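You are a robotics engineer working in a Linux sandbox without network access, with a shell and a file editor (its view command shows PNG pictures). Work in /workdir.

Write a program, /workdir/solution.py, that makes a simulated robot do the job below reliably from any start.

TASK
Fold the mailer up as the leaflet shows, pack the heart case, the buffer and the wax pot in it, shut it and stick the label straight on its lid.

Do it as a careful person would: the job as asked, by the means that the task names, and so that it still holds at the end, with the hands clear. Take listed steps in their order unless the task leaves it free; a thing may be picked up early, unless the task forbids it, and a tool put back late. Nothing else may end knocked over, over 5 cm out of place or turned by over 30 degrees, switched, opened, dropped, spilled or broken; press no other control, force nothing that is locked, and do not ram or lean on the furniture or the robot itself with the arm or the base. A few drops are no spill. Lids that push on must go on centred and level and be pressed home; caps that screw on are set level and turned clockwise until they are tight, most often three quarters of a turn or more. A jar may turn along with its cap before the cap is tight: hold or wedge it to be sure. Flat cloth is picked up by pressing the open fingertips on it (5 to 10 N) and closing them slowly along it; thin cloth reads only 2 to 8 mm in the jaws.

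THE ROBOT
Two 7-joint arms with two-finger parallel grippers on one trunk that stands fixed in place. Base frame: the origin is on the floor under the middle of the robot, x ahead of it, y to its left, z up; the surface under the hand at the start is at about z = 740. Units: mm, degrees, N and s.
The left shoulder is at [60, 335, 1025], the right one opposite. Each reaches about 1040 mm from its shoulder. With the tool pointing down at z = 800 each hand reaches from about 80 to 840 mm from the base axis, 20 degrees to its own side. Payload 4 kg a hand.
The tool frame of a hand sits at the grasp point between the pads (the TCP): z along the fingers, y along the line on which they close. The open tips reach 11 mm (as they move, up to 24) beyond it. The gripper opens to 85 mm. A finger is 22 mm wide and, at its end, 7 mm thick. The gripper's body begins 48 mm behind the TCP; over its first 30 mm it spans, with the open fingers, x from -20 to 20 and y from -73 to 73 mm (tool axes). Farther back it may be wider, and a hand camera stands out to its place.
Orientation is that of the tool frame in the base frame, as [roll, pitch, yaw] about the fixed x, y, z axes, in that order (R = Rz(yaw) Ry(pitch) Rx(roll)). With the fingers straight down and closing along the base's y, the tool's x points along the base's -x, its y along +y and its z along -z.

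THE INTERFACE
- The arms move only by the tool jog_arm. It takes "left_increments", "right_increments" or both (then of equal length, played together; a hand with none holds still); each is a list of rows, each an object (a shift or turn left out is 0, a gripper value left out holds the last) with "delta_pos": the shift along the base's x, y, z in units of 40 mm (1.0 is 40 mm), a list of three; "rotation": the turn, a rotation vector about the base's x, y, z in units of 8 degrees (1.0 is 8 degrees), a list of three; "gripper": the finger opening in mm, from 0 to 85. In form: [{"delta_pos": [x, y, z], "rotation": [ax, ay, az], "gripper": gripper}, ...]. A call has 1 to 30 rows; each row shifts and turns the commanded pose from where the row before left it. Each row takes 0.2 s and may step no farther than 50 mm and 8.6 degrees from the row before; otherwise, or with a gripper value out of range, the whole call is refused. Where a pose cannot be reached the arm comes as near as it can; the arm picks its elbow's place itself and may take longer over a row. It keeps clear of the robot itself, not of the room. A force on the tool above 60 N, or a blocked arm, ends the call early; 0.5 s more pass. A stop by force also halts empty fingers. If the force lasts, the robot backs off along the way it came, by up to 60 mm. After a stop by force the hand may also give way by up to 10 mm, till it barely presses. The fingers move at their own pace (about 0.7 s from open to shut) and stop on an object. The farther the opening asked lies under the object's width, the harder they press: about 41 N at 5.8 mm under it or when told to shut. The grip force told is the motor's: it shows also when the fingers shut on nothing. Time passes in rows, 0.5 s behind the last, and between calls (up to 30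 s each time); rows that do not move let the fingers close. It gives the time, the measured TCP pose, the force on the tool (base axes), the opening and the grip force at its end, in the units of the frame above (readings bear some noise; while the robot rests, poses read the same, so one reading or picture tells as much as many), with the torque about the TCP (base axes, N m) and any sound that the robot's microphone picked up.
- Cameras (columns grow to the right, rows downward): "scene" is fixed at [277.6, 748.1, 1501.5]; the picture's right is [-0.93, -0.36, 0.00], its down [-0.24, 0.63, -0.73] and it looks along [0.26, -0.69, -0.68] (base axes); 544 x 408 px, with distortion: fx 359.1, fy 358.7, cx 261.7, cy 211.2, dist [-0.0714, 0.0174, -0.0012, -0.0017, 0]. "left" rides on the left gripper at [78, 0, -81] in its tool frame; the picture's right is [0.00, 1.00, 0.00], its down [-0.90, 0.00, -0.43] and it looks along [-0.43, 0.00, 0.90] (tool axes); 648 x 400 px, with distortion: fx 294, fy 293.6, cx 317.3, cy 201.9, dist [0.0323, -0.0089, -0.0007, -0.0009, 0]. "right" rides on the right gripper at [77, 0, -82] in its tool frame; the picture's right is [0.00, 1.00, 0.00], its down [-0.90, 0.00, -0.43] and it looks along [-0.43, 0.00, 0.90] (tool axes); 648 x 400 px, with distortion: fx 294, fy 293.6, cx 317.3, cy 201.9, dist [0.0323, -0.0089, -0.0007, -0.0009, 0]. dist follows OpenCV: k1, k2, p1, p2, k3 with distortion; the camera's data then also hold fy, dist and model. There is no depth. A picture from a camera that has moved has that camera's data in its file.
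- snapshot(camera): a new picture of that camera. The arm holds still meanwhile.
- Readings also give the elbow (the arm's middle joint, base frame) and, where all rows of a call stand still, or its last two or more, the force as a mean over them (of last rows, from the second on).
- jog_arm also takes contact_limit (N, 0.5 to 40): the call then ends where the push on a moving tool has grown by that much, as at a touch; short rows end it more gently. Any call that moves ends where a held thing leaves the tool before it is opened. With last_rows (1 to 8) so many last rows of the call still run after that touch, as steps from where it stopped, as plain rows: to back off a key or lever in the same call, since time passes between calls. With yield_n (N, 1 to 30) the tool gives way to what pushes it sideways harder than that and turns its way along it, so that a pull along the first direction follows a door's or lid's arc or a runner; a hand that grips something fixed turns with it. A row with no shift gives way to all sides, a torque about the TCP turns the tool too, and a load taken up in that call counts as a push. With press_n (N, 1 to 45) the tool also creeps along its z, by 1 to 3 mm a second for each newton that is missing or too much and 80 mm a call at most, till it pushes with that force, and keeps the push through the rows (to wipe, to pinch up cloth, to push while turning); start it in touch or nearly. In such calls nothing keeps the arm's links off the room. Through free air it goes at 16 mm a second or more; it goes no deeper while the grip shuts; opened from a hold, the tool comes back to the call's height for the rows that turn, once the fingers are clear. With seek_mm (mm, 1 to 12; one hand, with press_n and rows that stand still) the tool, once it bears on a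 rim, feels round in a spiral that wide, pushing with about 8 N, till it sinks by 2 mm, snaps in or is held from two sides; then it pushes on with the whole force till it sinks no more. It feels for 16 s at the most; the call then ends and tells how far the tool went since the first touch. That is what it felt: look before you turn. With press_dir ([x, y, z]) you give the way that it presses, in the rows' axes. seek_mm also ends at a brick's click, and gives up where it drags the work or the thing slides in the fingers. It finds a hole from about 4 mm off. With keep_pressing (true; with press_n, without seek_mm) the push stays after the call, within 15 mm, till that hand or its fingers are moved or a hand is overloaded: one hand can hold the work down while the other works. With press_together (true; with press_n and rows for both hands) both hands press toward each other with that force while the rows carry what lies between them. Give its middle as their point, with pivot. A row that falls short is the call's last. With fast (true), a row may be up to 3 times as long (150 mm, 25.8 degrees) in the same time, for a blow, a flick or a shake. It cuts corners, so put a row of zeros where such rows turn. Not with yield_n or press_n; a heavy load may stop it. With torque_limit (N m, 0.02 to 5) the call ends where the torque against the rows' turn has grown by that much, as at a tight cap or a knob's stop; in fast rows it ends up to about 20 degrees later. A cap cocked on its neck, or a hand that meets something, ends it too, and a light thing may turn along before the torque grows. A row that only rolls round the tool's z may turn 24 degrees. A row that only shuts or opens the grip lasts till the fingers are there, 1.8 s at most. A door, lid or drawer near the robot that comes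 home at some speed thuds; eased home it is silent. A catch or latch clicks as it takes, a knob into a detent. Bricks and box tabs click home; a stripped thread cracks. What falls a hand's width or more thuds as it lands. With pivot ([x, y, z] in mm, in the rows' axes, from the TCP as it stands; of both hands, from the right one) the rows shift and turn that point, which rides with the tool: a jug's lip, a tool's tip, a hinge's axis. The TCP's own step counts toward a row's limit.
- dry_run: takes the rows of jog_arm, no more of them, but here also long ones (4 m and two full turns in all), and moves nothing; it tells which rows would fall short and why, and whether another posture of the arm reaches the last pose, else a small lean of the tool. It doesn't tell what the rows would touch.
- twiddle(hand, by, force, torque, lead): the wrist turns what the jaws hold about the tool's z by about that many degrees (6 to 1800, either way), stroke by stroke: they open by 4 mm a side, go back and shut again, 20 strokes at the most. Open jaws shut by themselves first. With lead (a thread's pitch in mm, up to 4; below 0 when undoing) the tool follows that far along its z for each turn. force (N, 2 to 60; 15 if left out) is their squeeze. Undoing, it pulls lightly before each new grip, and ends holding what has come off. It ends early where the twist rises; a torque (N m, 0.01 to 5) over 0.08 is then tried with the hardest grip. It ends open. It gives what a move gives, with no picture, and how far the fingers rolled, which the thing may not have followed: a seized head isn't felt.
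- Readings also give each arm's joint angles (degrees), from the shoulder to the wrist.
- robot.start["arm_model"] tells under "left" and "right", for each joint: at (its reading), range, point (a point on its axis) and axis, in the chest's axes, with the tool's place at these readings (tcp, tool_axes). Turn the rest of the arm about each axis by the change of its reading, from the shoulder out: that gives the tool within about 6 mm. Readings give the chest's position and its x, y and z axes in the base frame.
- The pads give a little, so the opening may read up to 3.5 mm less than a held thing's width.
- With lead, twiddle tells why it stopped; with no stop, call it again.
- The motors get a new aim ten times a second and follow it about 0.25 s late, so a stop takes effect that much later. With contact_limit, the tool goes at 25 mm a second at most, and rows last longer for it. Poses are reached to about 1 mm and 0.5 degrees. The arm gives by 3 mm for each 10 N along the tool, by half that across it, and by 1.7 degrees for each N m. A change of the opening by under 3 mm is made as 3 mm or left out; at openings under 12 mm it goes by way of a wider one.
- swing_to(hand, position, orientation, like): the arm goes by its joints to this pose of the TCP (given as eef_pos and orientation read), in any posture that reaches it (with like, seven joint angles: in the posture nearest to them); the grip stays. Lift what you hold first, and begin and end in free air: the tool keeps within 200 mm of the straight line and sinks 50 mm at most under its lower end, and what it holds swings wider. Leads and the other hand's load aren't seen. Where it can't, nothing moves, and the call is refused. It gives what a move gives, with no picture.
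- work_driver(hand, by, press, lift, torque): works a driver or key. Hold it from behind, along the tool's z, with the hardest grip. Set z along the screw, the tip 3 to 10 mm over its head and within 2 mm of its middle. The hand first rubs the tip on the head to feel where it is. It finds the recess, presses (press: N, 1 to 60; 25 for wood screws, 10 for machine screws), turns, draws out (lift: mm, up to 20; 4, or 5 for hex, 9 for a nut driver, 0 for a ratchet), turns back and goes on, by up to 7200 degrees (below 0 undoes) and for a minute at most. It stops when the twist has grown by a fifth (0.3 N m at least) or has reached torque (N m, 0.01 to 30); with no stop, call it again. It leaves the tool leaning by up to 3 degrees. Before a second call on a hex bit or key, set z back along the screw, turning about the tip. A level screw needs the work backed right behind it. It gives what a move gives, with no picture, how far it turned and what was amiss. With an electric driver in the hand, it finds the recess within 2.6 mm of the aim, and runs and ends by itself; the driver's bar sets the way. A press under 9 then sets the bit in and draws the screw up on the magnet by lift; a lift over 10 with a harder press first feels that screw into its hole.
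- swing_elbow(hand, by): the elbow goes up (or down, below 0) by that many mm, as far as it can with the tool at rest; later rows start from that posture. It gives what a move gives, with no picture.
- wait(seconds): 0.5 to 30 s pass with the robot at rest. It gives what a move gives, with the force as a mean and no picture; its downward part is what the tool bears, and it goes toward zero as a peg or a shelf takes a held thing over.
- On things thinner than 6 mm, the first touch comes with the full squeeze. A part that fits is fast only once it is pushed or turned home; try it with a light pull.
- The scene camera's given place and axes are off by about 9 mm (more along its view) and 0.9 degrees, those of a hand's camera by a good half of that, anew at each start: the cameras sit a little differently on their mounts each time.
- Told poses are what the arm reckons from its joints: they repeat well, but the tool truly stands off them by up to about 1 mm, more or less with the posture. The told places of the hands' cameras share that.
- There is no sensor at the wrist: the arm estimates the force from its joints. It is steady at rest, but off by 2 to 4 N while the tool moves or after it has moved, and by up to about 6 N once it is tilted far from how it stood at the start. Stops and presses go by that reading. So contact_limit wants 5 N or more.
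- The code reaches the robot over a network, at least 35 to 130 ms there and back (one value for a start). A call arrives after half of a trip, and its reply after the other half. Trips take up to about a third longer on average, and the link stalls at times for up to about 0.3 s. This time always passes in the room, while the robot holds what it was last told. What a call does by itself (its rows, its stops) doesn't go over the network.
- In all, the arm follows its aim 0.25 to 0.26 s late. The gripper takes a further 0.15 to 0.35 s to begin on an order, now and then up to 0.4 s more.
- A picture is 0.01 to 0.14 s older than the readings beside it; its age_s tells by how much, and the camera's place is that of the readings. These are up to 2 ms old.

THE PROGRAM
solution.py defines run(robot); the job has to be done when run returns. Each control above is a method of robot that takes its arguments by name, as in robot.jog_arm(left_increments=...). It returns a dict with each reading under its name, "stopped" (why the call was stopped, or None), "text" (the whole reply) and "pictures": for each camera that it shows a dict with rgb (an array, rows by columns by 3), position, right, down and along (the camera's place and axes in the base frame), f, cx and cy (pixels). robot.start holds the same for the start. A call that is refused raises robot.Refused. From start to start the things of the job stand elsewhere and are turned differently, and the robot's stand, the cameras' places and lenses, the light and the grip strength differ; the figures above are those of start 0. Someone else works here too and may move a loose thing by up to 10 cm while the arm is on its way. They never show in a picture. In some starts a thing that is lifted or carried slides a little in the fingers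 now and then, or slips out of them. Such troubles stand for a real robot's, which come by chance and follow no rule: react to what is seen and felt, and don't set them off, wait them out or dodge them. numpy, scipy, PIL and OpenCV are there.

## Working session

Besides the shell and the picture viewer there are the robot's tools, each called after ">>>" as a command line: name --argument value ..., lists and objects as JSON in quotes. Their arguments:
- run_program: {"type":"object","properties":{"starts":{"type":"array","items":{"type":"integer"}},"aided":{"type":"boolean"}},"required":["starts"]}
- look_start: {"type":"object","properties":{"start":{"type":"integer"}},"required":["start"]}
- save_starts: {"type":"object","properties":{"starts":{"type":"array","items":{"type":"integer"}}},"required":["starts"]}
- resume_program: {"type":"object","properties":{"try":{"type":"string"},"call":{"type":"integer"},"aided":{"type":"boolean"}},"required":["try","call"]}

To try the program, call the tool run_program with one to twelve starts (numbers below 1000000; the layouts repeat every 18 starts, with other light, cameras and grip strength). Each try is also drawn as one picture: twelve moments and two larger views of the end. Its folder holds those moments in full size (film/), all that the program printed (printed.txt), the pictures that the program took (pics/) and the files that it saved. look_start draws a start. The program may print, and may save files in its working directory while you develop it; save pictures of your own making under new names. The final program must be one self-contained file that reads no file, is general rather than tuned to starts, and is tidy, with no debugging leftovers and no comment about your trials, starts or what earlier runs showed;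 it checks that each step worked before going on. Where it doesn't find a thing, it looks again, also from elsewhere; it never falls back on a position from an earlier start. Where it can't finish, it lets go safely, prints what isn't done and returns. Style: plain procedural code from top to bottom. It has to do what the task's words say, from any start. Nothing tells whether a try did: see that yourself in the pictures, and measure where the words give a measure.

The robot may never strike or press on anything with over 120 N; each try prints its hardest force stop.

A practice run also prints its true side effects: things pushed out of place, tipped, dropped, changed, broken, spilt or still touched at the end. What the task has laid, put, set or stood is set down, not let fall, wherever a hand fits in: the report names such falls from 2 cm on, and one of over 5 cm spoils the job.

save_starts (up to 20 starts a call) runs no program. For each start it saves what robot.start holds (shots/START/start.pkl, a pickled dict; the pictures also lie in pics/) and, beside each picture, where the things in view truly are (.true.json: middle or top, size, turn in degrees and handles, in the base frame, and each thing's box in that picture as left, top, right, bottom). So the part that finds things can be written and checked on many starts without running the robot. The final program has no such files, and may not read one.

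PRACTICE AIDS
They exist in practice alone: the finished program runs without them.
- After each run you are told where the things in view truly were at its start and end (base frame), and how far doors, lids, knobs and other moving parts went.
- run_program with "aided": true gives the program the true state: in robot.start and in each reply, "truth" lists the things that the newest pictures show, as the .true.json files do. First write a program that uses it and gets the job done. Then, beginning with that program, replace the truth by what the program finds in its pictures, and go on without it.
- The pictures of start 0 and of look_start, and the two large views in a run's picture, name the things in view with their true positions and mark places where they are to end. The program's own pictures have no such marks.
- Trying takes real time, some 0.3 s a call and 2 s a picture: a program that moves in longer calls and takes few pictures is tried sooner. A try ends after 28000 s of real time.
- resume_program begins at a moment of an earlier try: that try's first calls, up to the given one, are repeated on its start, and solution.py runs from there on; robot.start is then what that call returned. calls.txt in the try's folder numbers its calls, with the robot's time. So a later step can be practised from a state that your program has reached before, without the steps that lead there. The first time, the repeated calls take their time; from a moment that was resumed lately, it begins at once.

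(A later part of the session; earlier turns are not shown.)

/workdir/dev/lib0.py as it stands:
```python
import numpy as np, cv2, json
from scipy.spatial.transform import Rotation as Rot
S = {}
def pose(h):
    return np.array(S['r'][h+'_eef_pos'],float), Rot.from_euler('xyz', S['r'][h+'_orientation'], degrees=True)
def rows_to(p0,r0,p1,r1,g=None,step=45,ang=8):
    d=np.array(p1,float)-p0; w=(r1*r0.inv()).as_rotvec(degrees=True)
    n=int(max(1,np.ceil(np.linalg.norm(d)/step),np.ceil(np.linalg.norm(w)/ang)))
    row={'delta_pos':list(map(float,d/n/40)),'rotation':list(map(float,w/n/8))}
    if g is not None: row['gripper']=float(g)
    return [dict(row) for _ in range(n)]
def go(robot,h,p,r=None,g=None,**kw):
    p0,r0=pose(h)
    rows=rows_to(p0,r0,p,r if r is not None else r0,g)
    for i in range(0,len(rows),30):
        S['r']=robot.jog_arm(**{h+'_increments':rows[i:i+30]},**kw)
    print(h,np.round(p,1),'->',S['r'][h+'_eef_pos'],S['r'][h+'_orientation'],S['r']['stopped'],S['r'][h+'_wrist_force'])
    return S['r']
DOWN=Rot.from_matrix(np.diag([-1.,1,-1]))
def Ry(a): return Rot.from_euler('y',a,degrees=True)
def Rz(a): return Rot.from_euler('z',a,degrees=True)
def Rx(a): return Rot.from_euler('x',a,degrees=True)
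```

>>> run_program --starts '[0]' --aided true

```text
start 0: the program ran to its end; ended at 8 s after 8 calls; force stops 0; side effects: none; picture: runs/002_start0/film.png
truly, at the start (base frame, mm): mailer middle [517.0, -25.0, 741.0], turned -106.0 degrees; heart case middle [440.0, 416.0, 748.0], turned 170.0 degrees; mailer inside top [520.0, -26.0, 743.0], turned -106.0 degrees; buffer middle [646.0, 325.0, 748.0], turned 115.0 degrees; wax pot middle [730.0, 192.0, 748.0], turned 25.0 degrees; label middle [691.0, -386.0, 815.0], turned -65.0 degrees; mailer right outer wall middle [478.0, -155.0, 741.0], turned to -0.0 degrees (shut 90.0, open 0.0); mailer right wall top middle [467.0, -194.0, 741.0], turned to 0.0 degrees (shut 90.0, open 0.0); mailer right back ear middle [573.0, -168.0, 741.0], turned to 0.0 degrees (shut 90.0, open 0.0); mailer right inner wall middle [455.0, -233.0, 741.0], turned to 0.0 degrees (shut 90.0, open 0.0); mailer right front ear middle [391.0, -114.0, 741.0], turned to -0.0 degrees (shut 90.0, open 0.0); mailer back wall middle [609.0, -52.0, 741.0], turned to -0.0 degrees (shut 90.0, open 0.0); mailer right lid wing middle [667.0, -189.0, 741.0], turned to 0.0 degrees (shut 90.0, open 0.0); mailer left front ear middle [460.0, 119.0, 741.0], turned to -0.0 degrees (shut 90.0, open 0.0); mailer front wall middle [424.0, 2.0, 741.0], turned to -0.0 degrees (shut 90.0, open 0.0); mailer lid middle [700.0, -79.0, 741.0], turned to -0.0 degrees (shut 90.0, open 0.0)
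truly, at the end (base frame, mm): mailer middle [517.0, -25.0, 741.0], turned -106.0 degrees; heart case middle [440.0, 416.0, 748.0], turned 170.0 degrees; mailer inside top [520.0, -26.0, 743.0], turned -106.0 degrees; buffer middle [646.0, 325.0, 748.0], turned 115.0 degrees; wax pot middle [730.0, 192.0, 748.0], turned 25.0 degrees; label middle [691.0, -386.0, 815.0], turned -65.0 degrees; label feeder middle [725.0, -370.0, 777.0], turned -65.0 degrees; mailer right lid wing middle [667.0, -189.0, 741.0], turned to 0.0 degrees (shut 90.0, open 0.0); mailer right back ear middle [573.0, -168.0, 741.0], turned to 0.0 degrees (shut 90.0, open 0.0); mailer right inner wall middle [455.0, -233.0, 741.0], turned to 0.0 degrees (shut 90.0, open 0.0); mailer right wall top middle [467.0, -194.0, 741.0], turned to 0.0 degrees (shut 90.0, open 0.0); mailer right outer wall middle [478.0, -155.0, 741.0], turned to -0.0 degrees (shut 90.0, open 0.0); mailer lid middle [700.0, -79.0, 741.0], turned to -0.0 degrees (shut 90.0, open 0.0); mailer tuck flap middle [788.0, -105.0, 741.0], turned to -0.0 degrees (shut 90.0, open 0.0); mailer back wall middle [609.0, -52.0, 741.0], turned to -0.0 degrees (shut 90.0, open 0.0); mailer left front ear middle [460.0, 119.0, 741.0], turned to -0.0 degrees (shut 90.0, open 0.0)
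truly, parts that move: mailer right outer wall turns from 90 (shut) to 0 (open) degrees: -0 at the start, -0 to -0 on the way, -0 at the end; mailer right wall top turns from 90 (shut) to 0 (open) degrees: 0 at the start, 0 to 0 on the way, 0 at the end; mailer right back ear turns from 90 (shut) to 0 (open) degrees: 0 at the start, 0 to 0 on the way, 0 at the end; mailer right inner wall turns from 90 (shut) to 0 (open) degrees: 0 at the start, 0 to 0 on the way, 0 at the end; mailer right front ear turns from 90 (shut) to 0 (open) degrees: -0 at the start, -0 to -0 on the way, -0 at the end; mailer back wall turns from 90 (shut) to 0 (open) degrees: -0 at the start, -0 to -0 on the way, -0 at the end; mailer right lid wing turns from 90 (shut) to 0 (open) degrees: 0 at the start, 0 to 0 on the way, 0 at the end; mailer left front ear turns from 90 (shut) to 0 (open) degrees: -0 at the start, -0 to -0 on the way, -0 at the end
right [ 600  -60 1000] -> [599.6, -60.3, 999.1] [179.9, 19.7, 180.0] None [-1.3, -0.8, 0.0]
time_s: 1.4
left_eef_pos: [418.8, 190.6, 1082.3]
left_orientation: [180.0, 0.0, -179.9]
left_wrist_force: [0.4, 0.0, -0.8]
left_wrist_torque: [0.07, 0.1, -0.07]
left_opening: 85.1
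left_finger_force: 0.0
left_joint angles: [-2.2, 12.2, -29.2, 87.7, 6.0, 81.7, 152.5]
left_elbow: [144.9, 339.2, 1437.0]
right_eef_pos: [599.6, -60.3, 999.1]
right_orientation: [179.9, 19.7, 180.0]
right_wrist_force: [-1.3, -0.8, 0.0]
right_wrist_torque: [0.09, -0.09, 0.12]
right_opening: 85.1
right_finger_force: 0.1
right_joint angles: [10.4, 35.6, -38.0, 76.6, 38.2, 62.7, 125.4]
right_elbow: [299.1, -293.0, 1368.9]
right joints allow a turn about the tool's z of: [360.0, -60.0]
chest position: [0.1, 0.0, 1025.0]
chest axes: [[1.0, 0.0001, 0.0], [-0.0001, 1.0, 0.0], [0.0, 0.0, 1.0]]
dict_keys(['stopped', 'text', 'time_s', 'left_eef_pos', 'left_orientation', 'left_wrist_force', 'left_wrist_torque', 'left_opening', 'left_finger_force', 'left_joint angles', 'left_elbow', 'right_eef_pos', 'right_orientation', 'right_wrist_force', 'right_wrist_torque', 'right_opening', 'right_finger_force', 'right_joint angles', 'right_elbow', "right joints allow a turn about the tool's z of", 'chest position', 'chest axes', 'truth', 'pictures']) dict_keys([])
right [760 -60 950] -> [759.9, -59.0, 950.4] [179.9, 19.7, -179.9] None [0.5, 1.8, 2.5]
right [ 480  -30 1000] -> [480.1, -30.8, 1000.5] [-179.7, -24.2, 179.9] None [1.3, 0.4, -0.5]
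right [ 650 -330  930] -> [649.3, -331.0, 929.2] [179.8, -10.5, 179.9] None [-0.1, -0.4, -0.6]
taken
dict_keys(['stopped', 'text', 'taken', 'truth', 'pictures'])
```

```bash
cd /workdir; ls -R runs/002_start0 | head -60; cat runs/002_start0/calls.txt
```

```text
runs/002_start0:
calls.txt
film
film.png
pics
printed.txt
solution.py

runs/002_start0/film:
00_0s.png
01_0s.png
02_0s.png
03_5s.png
04_5s.png
05_5s.png
06_5s.png
07_5s.png
08_5s.png
09_8s.png
10_8s.png
11_8s.png

runs/002_start0/pics:
000_left.json
000_left.png
000_right.json
000_right.png
000_scene.json
000_scene.png
002_right.json
002_right.png
004_right.json
004_right.png
007_right.json
007_right.png
009_right.json
009_right.png
1 1.4 s jog_arm
2 1.5 s snapshot
3 2.9 s jog_arm
4 2.9 s snapshot
5 5.1 s jog_arm
6 5.1 s snapshot
7 7.4 s jog_arm
8 7.5 s snapshot
```

```bash
cd /workdir; python3 -c "
from PIL import Image
import glob
fs=sorted(glob.glob('runs/002_start0/pics/*_right.png'))[1:]
ims=[Image.open(f) for f in fs]
w,h=ims[0].size
M=Image.new('RGB',(w*2,h*2))
for i,im in enumerate(ims): M.paste(im.rotate(180),((i%2)*w,(i//2)*h))
M.resize((w*3,h*3),Image.LANCZOS).save('/tmp/a.png')
"
```

```text
(no output)
```

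View /tmp/a.png

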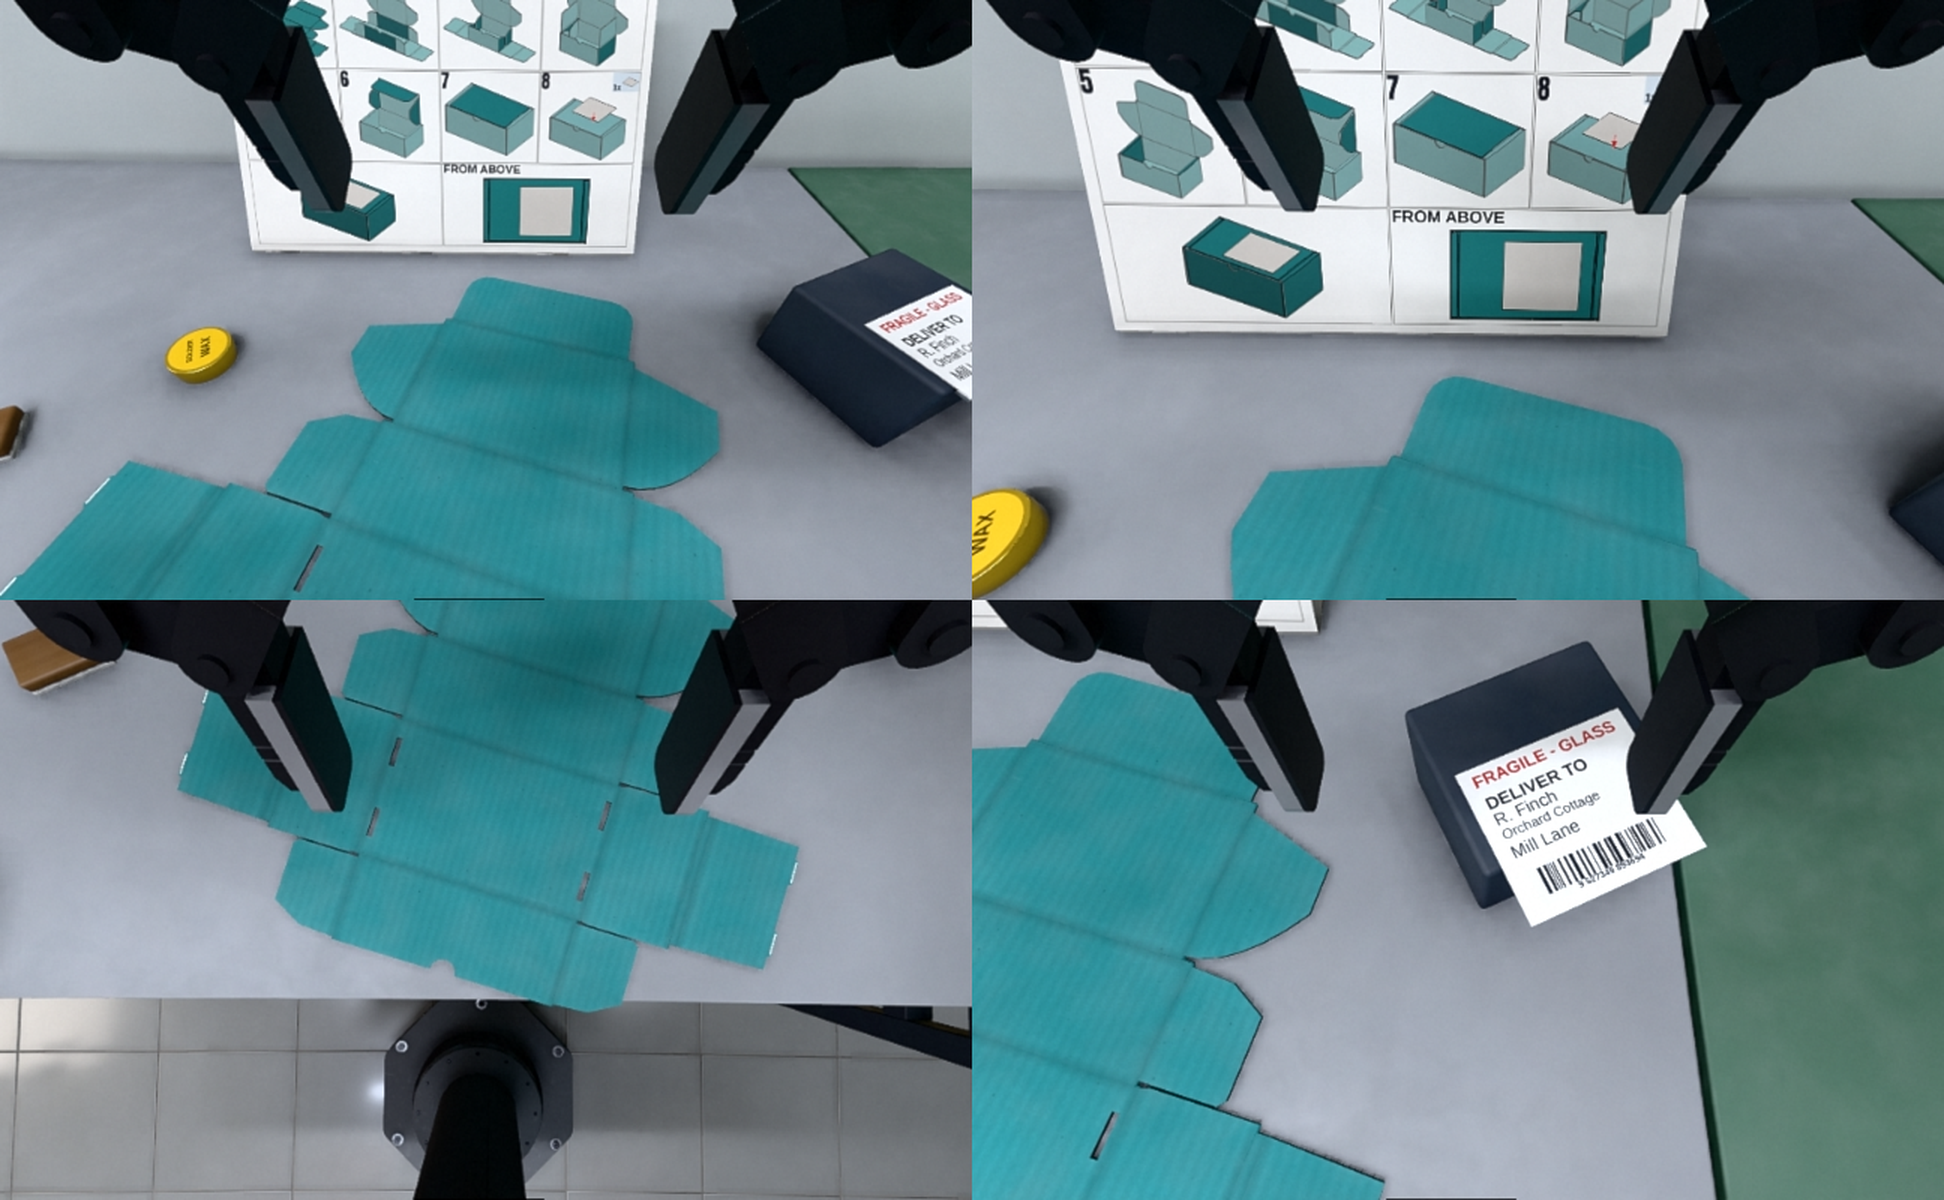

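View /workdir/runs/002_start0/film.png

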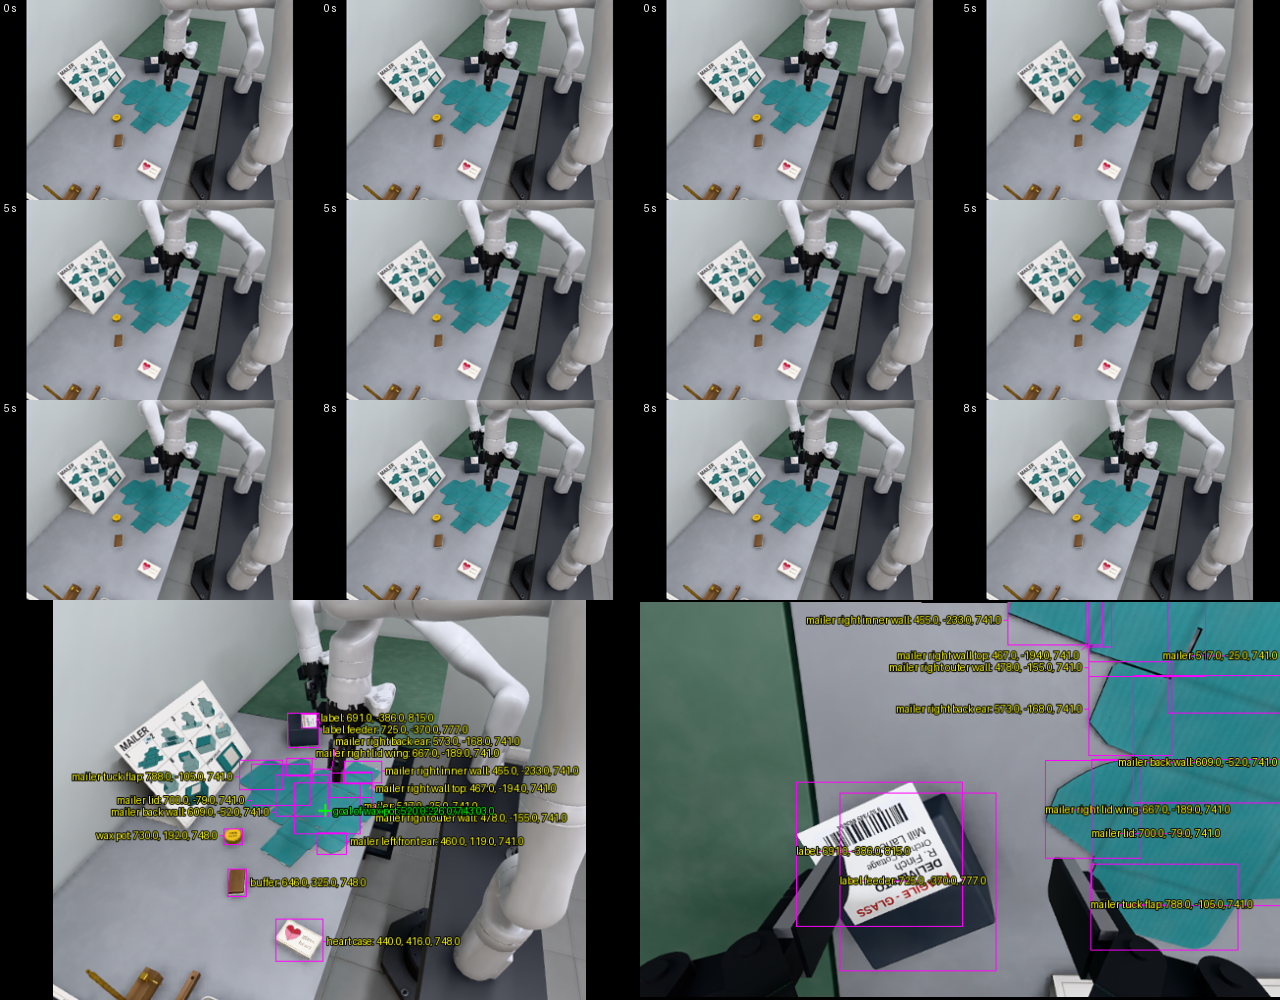

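```bash
cd /workdir; cat dev/lib0.py > solution.py; cat >> solution.py <<'EOF'
def run(robot):
    S['r']=robot.start
    go(robot,'left',[420,330,1080])
    go(robot,'right',[780,-40,1050],Ry(-45)*DOWN)
    robot.snapshot(camera='right')
    go(robot,'right',[880,40,1040],Ry(-45)*DOWN)
    robot.snapshot(camera='right')
    go(robot,'right',[880,-110,1040],Ry(-45)*DOWN)
    robot.snapshot(camera='right')
    go(robot,'right',[840,-110,960],Ry(-45)*DOWN)
    robot.snapshot(camera='right')
    go(robot,'right',[840,40,960],Ry(-45)*DOWN)
    robot.snapshot(camera='right')
    go(robot,'right',[520,-25,1000],Ry(10)*DOWN,0)
    r=robot.snapshot(camera='right')
    print(json.dumps(r['truth']))
EOF
```

```text
(no output)
```

>>> run_program --starts '[0]' --aided true

```text
start 0: the program ran to its end; ended at 15 s after 13 calls; force stops 0; side effects: none; picture: runs/003_start0/film.png
truly, at the start (base frame, mm): mailer middle [517.0, -25.0, 741.0], turned -106.0 degrees; heart case middle [440.0, 416.0, 748.0], turned 170.0 degrees; mailer inside top [520.0, -26.0, 743.0], turned -106.0 degrees; buffer middle [646.0, 325.0, 748.0], turned 115.0 degrees; wax pot middle [730.0, 192.0, 748.0], turned 25.0 degrees; label middle [691.0, -386.0, 815.0], turned -65.0 degrees; mailer right outer wall middle [478.0, -155.0, 741.0], turned to -0.0 degrees (shut 90.0, open 0.0); mailer right wall top middle [467.0, -194.0, 741.0], turned to 0.0 degrees (shut 90.0, open 0.0); mailer right back ear middle [573.0, -168.0, 741.0], turned to 0.0 degrees (shut 90.0, open 0.0); mailer right inner wall middle [455.0, -233.0, 741.0], turned to 0.0 degrees (shut 90.0, open 0.0); mailer right front ear middle [391.0, -114.0, 741.0], turned to -0.0 degrees (shut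 90.0, open 0.0); mailer back wall middle [609.0, -52.0, 741.0], turned to -0.0 degrees (shut 90.0, open 0.0); mailer right lid wing middle [667.0, -189.0, 741.0], turned to 0.0 degrees (shut 90.0, open 0.0); mailer left front ear middle [460.0, 119.0, 741.0], turned to -0.0 degrees (shut 90.0, open 0.0); mailer front wall middle [424.0, 2.0, 741.0], turned to -0.0 degrees (shut 90.0, open 0.0); mailer lid middle [700.0, -79.0, 741.0], turned to -0.0 degrees (shut 90.0, open 0.0)
truly, at the end (base frame, mm): mailer middle [517.0, -25.0, 741.0], turned -106.0 degrees; heart case middle [440.0, 416.0, 748.0], turned 170.0 degrees; mailer inside top [520.0, -26.0, 743.0], turned -106.0 degrees; buffer middle [646.0, 325.0, 748.0], turned 115.0 degrees; wax pot middle [730.0, 192.0, 748.0], turned 25.0 degrees; label middle [691.0, -386.0, 815.0], turned -65.0 degrees; mailer back wall middle [609.0, -52.0, 741.0], turned to -0.0 degrees (shut 90.0, open 0.0); mailer front wall middle [424.0, 2.0, 741.0], turned to -0.0 degrees (shut 90.0, open 0.0); mailer left outer wall middle [555.0, 106.0, 741.0], turned to -0.0 degrees (shut 90.0, open 0.0); mailer right outer wall middle [478.0, -155.0, 741.0], turned to -0.0 degrees (shut 90.0, open 0.0); mailer left back ear middle [642.0, 65.0, 741.0], turned to 0.0 degrees (shut 90.0, open 0.0); mailer left front ear middle [460.0, 119.0, 741.0], turned to -0.0 degrees (shut 90.0, open 0.0); mailer right back ear middle [573.0, -168.0, 741.0], turned to 0.0 degrees (shut 90.0, open 0.0); mailer right front ear middle [391.0, -114.0, 741.0], turned to -0.0 degrees (shut 90.0, open 0.0); mailer left wall top middle [567.0, 145.0, 741.0], turned to 0.0 degrees (shut 90.0, open 0.0); mailer right wall top middle [467.0, -194.0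, 741.0], turned to 0.0 degrees (shut 90.0, open 0.0)
truly, parts that move: mailer right outer wall turns from 90 (shut) to 0 (open) degrees: -0 at the start, -0 to -0 on the way, -0 at the end; mailer right wall top turns from 90 (shut) to 0 (open) degrees: 0 at the start, 0 to 0 on the way, 0 at the end; mailer right back ear turns from 90 (shut) to 0 (open) degrees: 0 at the start, 0 to 0 on the way, 0 at the end; mailer right inner wall turns from 90 (shut) to 0 (open) degrees: 0 at the start, 0 to 0 on the way, 0 at the end; mailer right front ear turns from 90 (shut) to 0 (open) degrees: -0 at the start, -0 to -0 on the way, -0 at the end; mailer back wall turns from 90 (shut) to 0 (open) degrees: -0 at the start, -0 to -0 on the way, -0 at the end; mailer right lid wing turns from 90 (shut) to 0 (open) degrees: 0 at the start, 0 to 0 on the way, 0 at the end; mailer left front ear turns from 90 (shut) to 0 (open) degrees: -0 at the start, -0 to -0 on the way, -0 at the end
.0, 756.0]}, {"name": "mailer inside", "top": [520.0, -26.0, 743.0], "size": [152.0, 91.0], "yaw": -106.0}, {"name": "buffer", "centre": [646.0, 325.0, 748.0], "size": [70.0, 40.0, 16.0], "yaw": 115.0, "tilt": 0, "foot_top_z": [740.0, 756.0]}, {"name": "wax pot", "centre": [730.0, 192.0, 748.0], "size": [50.0, 50.0, 17.0], "yaw": 25.0, "tilt": 0, "foot_top_z": [740.0, 757.0]}, {"name": "label", "centre": [691.0, -386.0, 815.0], "size": [100.0, 91.0, 0.0], "yaw": -65.0, "tilt": 0, "foot_top_z": [814.0, 816.0]}, {"name": "mailer back wall", "centre": [609.0, -52.0, 741.0], "moves": "turns", "axis": [-0.28, -0.96, 0.0], "pivot": [573.0, -42.0, 741.0], "now": -0.0, "shut_open": [90.0, 0.0]}, {"name": "mailer front wall", "centre": [424.0, 2.0, 741.0], "moves": "turns", "axis": [0.28, 0.96, 0.0], "pivot":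 [460.0, -8.0, 741.0], "now": -0.0, "shut_open": [90.0, 0.0]}, {"name": "mailer left outer wall", "centre": [555.0, 106.0, 741.0], "moves": "turns", "axis": [0.96, -0.28, 0.0], "pivot": [545.0, 69.0, 741.0], "now": -0.0, "shut_open": [90.0, 0.0]}, {"name": "mailer right outer wall", "centre": [478.0, -155.0, 741.0], "moves": "turns", "axis": [-0.96, 0.28, 0.0], "pivot": [489.0, -119.0, 741.0], "now": -0.0, "shut_open": [90.0, 0.0]}, {"name": "mailer left back ear", "centre": [642.0, 65.0, 741.0], "handles": [[644.0, 85.0, 741.0]], "moves": "turns", "axis": [0.96, -0.28, 0.0], "pivot": [637.0, 39.0, 741.0], "now": 0.0, "shut_open": [90.0, 0.0]}, {"name": "mailer left front ear", "centre": [460.0, 119.0, 741.0], "handles": [[469.0, 137.0, 741.0]], "moves": "turns", "axis": [0.96, -0.28, 0.0], "pivot": [450.0, 94.0, 741.0], "now": -0.0, "shut_open": [90.0, 0.0]}, {"name": "mailer right back ear", "centre": [573.0, -168.0, 741.0], "handles": [[564.0, -187.0, 741.0]], "moves": "turns", "axis": [-0.96, 0.28, 0.0], "pivot": [583.0, -143.0, 741.0], "now": 0.0, "shut_open": [90.0, 0.0]}, {"name": "mailer right front ear", "centre": [391.0, -114.0, 741.0], "handles": [[389.0, -135.0, 741.0]], "moves": "turns", "axis": [-0.96, 0.28, 0.0], "pivot": [396.0, -88.0, 741.0], "now": -0.0, "shut_open": [90.0, 0.0]}, {"name": "mailer left wall top", "centre": [567.0, 145.0, 741.0], "moves": "turns", "axis": [0.96, -0.28, 0.0], "pivot": [566.0, 141.0, 741.0], "now": 0.0, "shut_open": [90.0, 0.0]}, {"name": "mailer right wall top", "centre": [467.0, -194.0, 741.0], "moves": "turns", "axis": [-0.96, 0.28, 0.0], "pivot": [468.0, -191.0, 741.0], "now": 0.0, "shut_open": [90.0, 0.0]}]
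```

```bash
cd /workdir; cat > dev/mont.py <<'EOF'
import sys,glob
from PIL import Image, ImageDraw
# usage: mont.py out cols scale files...
out,cols,scale=sys.argv[1],int(sys.argv[2]),float(sys.argv[3])
fs=sys.argv[4:]
ims=[]
for f in fs:
    im=Image.open(f).convert('RGB')
    if f.endswith('left.png') or f.endswith('right.png'): im=im.rotate(180)
    im=im.resize((int(im.size[0]*scale),int(im.size[1]*scale)),Image.LANCZOS)
    ImageDraw.Draw(im).text((3,3),f.split('/')[-1],fill=(255,255,0))
    ims.append(im)
w=max(i.size[0] for i in ims);h=max(i.size[1] for i in ims)
M=Image.new('RGB',(w*cols,h*((len(ims)+cols-1)//cols)))
for i,im in enumerate(ims): M.paste(im,((i%cols)*w,(i//cols)*h))
M.save(out)
EOF
R=$(ls -d runs/* | tail -1); python3 dev/mont.py /tmp/a.png 2 1.4 $(ls $R/pics/*_right.png | tail -n +2)
```

```text
(no output)
```

View /tmp/a.png

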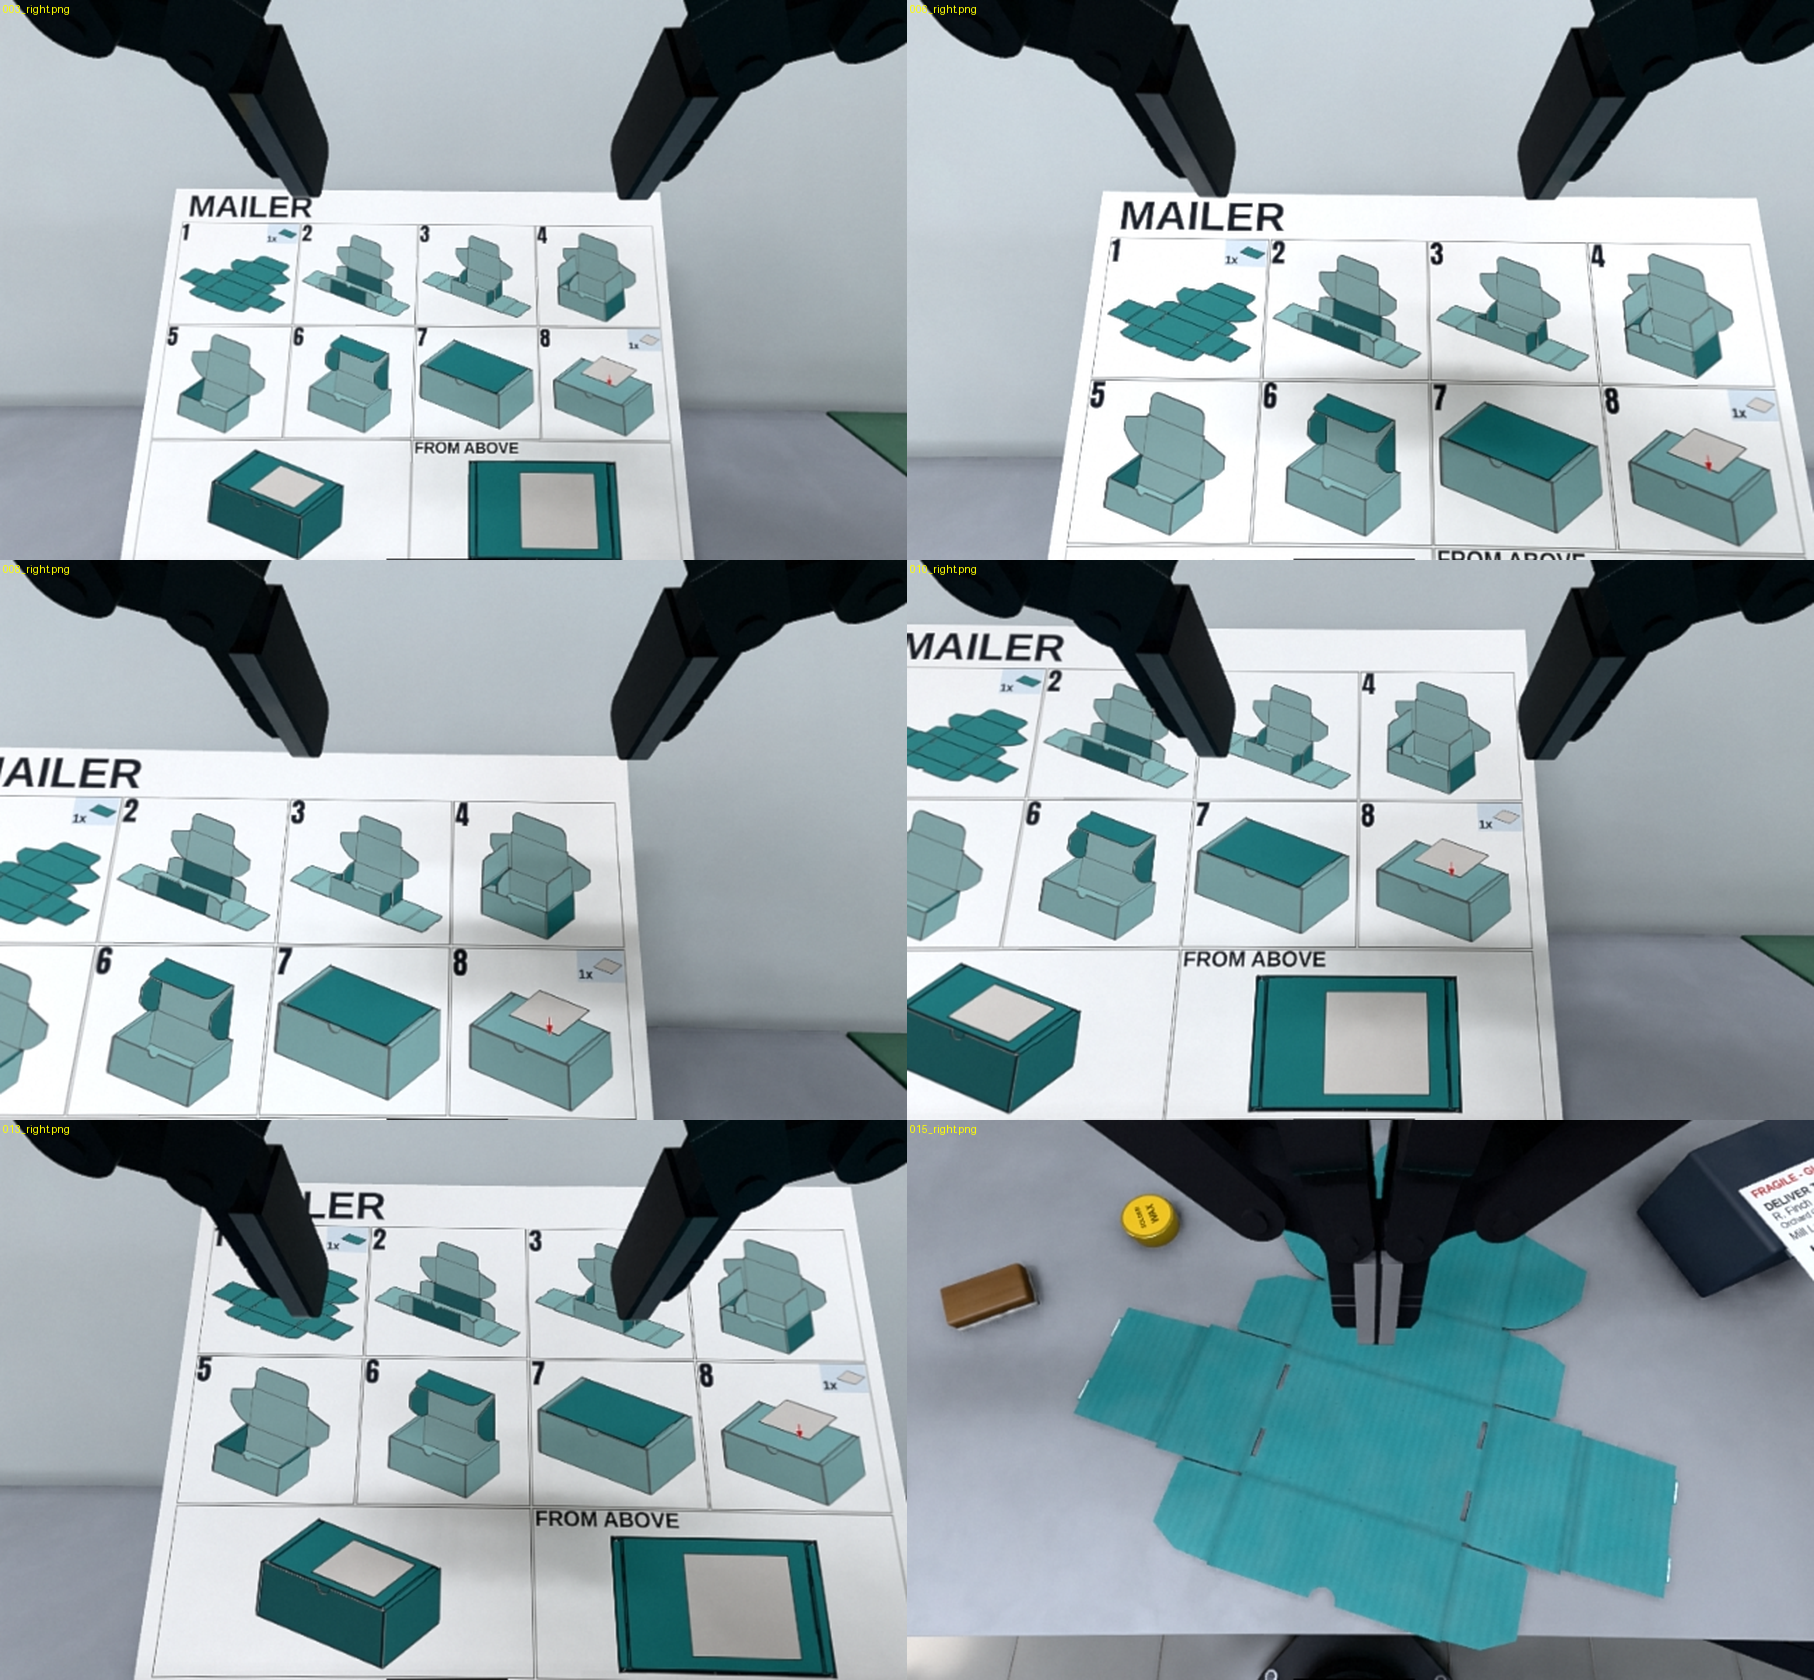

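```bash
cd /workdir; cat > dev/leaf.py <<'EOF'
import pickle,numpy as np,cv2,json
def proj(c,P):
    d=P-c['position']; z=d@c['along']; x=d@c['right']/z; y=d@c['down']/z
    k1,k2,p1,p2,k3=c['dist']; r2=x*x+y*y; s=1+k1*r2+k2*r2*r2+k3*r2**3
    return np.stack([c['f']*(x*s+2*p1*x*y+p2*(r2+2*x*x))+c['cx'],c['fy']*(y*s+p1*(r2+2*y*y)+2*p2*x*y)+c['cy']],-1)
outs=[]
for i in range(18):
    d=pickle.load(open(f'shots/{i}/start.pkl','rb'))
    c=d['pictures']['scene']
    # plane leaning back by 45
    u,v=np.meshgrid(np.arange(350,-350,-1.5),np.arange(330,-60,-1.5))
    P=np.stack([880+v*0.7,u,740+v*0.7],-1)
    uv=proj(c,P).astype(np.float32)
    outs.append(cv2.remap(c['rgb'],uv[...,0],uv[...,1],cv2.INTER_CUBIC))
M=np.vstack([np.hstack(outs[i*3:i*3+3]) for i in range(6)])
cv2.imwrite('/tmp/a.png',M[...,::-1])
EOF
python3 dev/leaf.py
```

```text
(no output)
```

View /tmp/a.png

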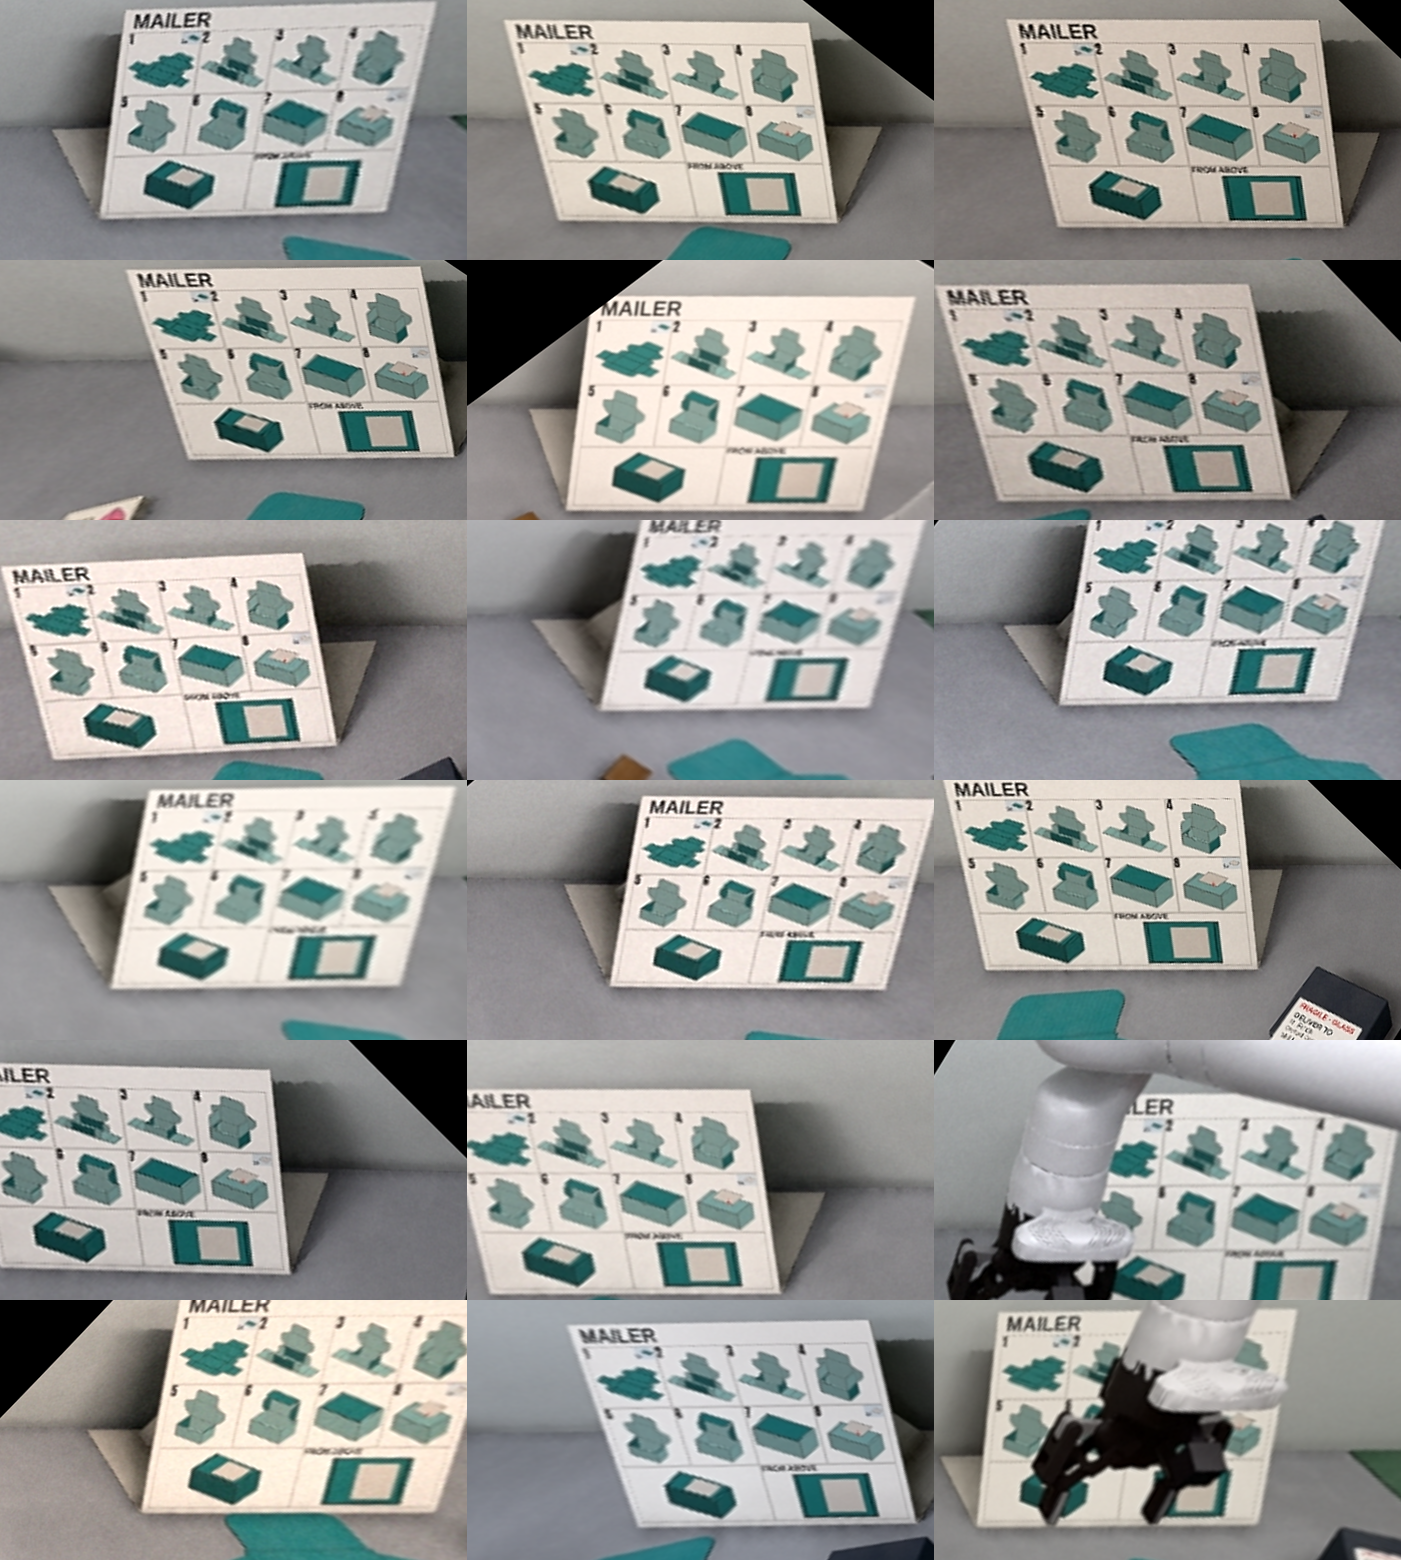

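```bash
cd /workdir; cat > dev/cam.py <<'EOF'
import pickle,numpy as np,cv2,json
def load(path):
    c=json.load(open(path[:-4]+'.json'))
    for k in ['position','right','down','along','dist']: c[k]=np.array(c[k],float)
    c['rgb']=cv2.imread(path)[...,::-1].copy()
    return c
def proj(c,P):
    d=P-c['position']; z=d@c['along']; x=d@c['right']/z; y=d@c['down']/z
    k1,k2,p1,p2,k3=c['dist']; r2=x*x+y*y; s=1+k1*r2+k2*r2*r2+k3*r2**3
    return np.stack([c['f']*(x*s+2*p1*x*y+p2*(r2+2*x*x))+c['cx'],c['fy']*(y*s+p1*(r2+2*y*y)+2*p2*x*y)+c['cy']],-1)
def ortho(c,cen,ang,z,ur,vr,s):
    a=np.radians(ang);U=np.array([np.cos(a),np.sin(a),0]);V=np.array([-np.sin(a),np.cos(a),0])
    v,u=np.meshgrid(np.arange(vr[1],vr[0],-s),np.arange(ur[1],ur[0],-s))
    P=np.array([cen[0],cen[1],z])+u[...,None]*U+v[...,None]*V
    uv=proj(c,P).astype(np.float32)
    return cv2.remap(c['rgb'],uv[...,0],uv[...,1],cv2.INTER_CUBIC)
def grid(im,ur,vr,s,step=50):
    im=im.copy()
    for u in range(-500,500,step):
        y=int(round((ur[1]-u)/s)); 
        for v in range(-500,500,step):
            x=int(round((vr[1]-v)/s)); cv2.drawMarker(im,(x,y),(255,0,0),cv2.MARKER_CROSS,7)
        cv2.putText(im,str(u),(2,y),0,0.4,(255,255,0))
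    for v in range(-500,500,step):
        cv2.putText(im,str(v),(int((vr[1]-v)/s),12),0,0.4,(255,255,0))
    return im
EOF
cd dev; python3 -c "
from cam import *
ur,vr,s=(-160,340),(-280,280),0.4
a=ortho(load('../runs/003_start0/pics/015_right.png'),(516.7,-25),-16.3,743,ur,vr,s)
b=ortho(load('../runs/002_start0/pics/002_right.png'),(516.7,-25),-16.3,743,ur,vr,s)
k=int((340-62)/s); a[:k]=b[:k]
cv2.imwrite('/tmp/a.png',grid(a,ur,vr,s)[...,::-1])
im=cv2.imread('../runs/003_start0/pics/010_right.png')[::-1,::-1]
cv2.imwrite('/tmp/b.png',cv2.resize(im[60:400,0:480],None,fx=3,fy=3,interpolation=cv2.INTER_CUBIC))
"
```

```text
(no output)
```

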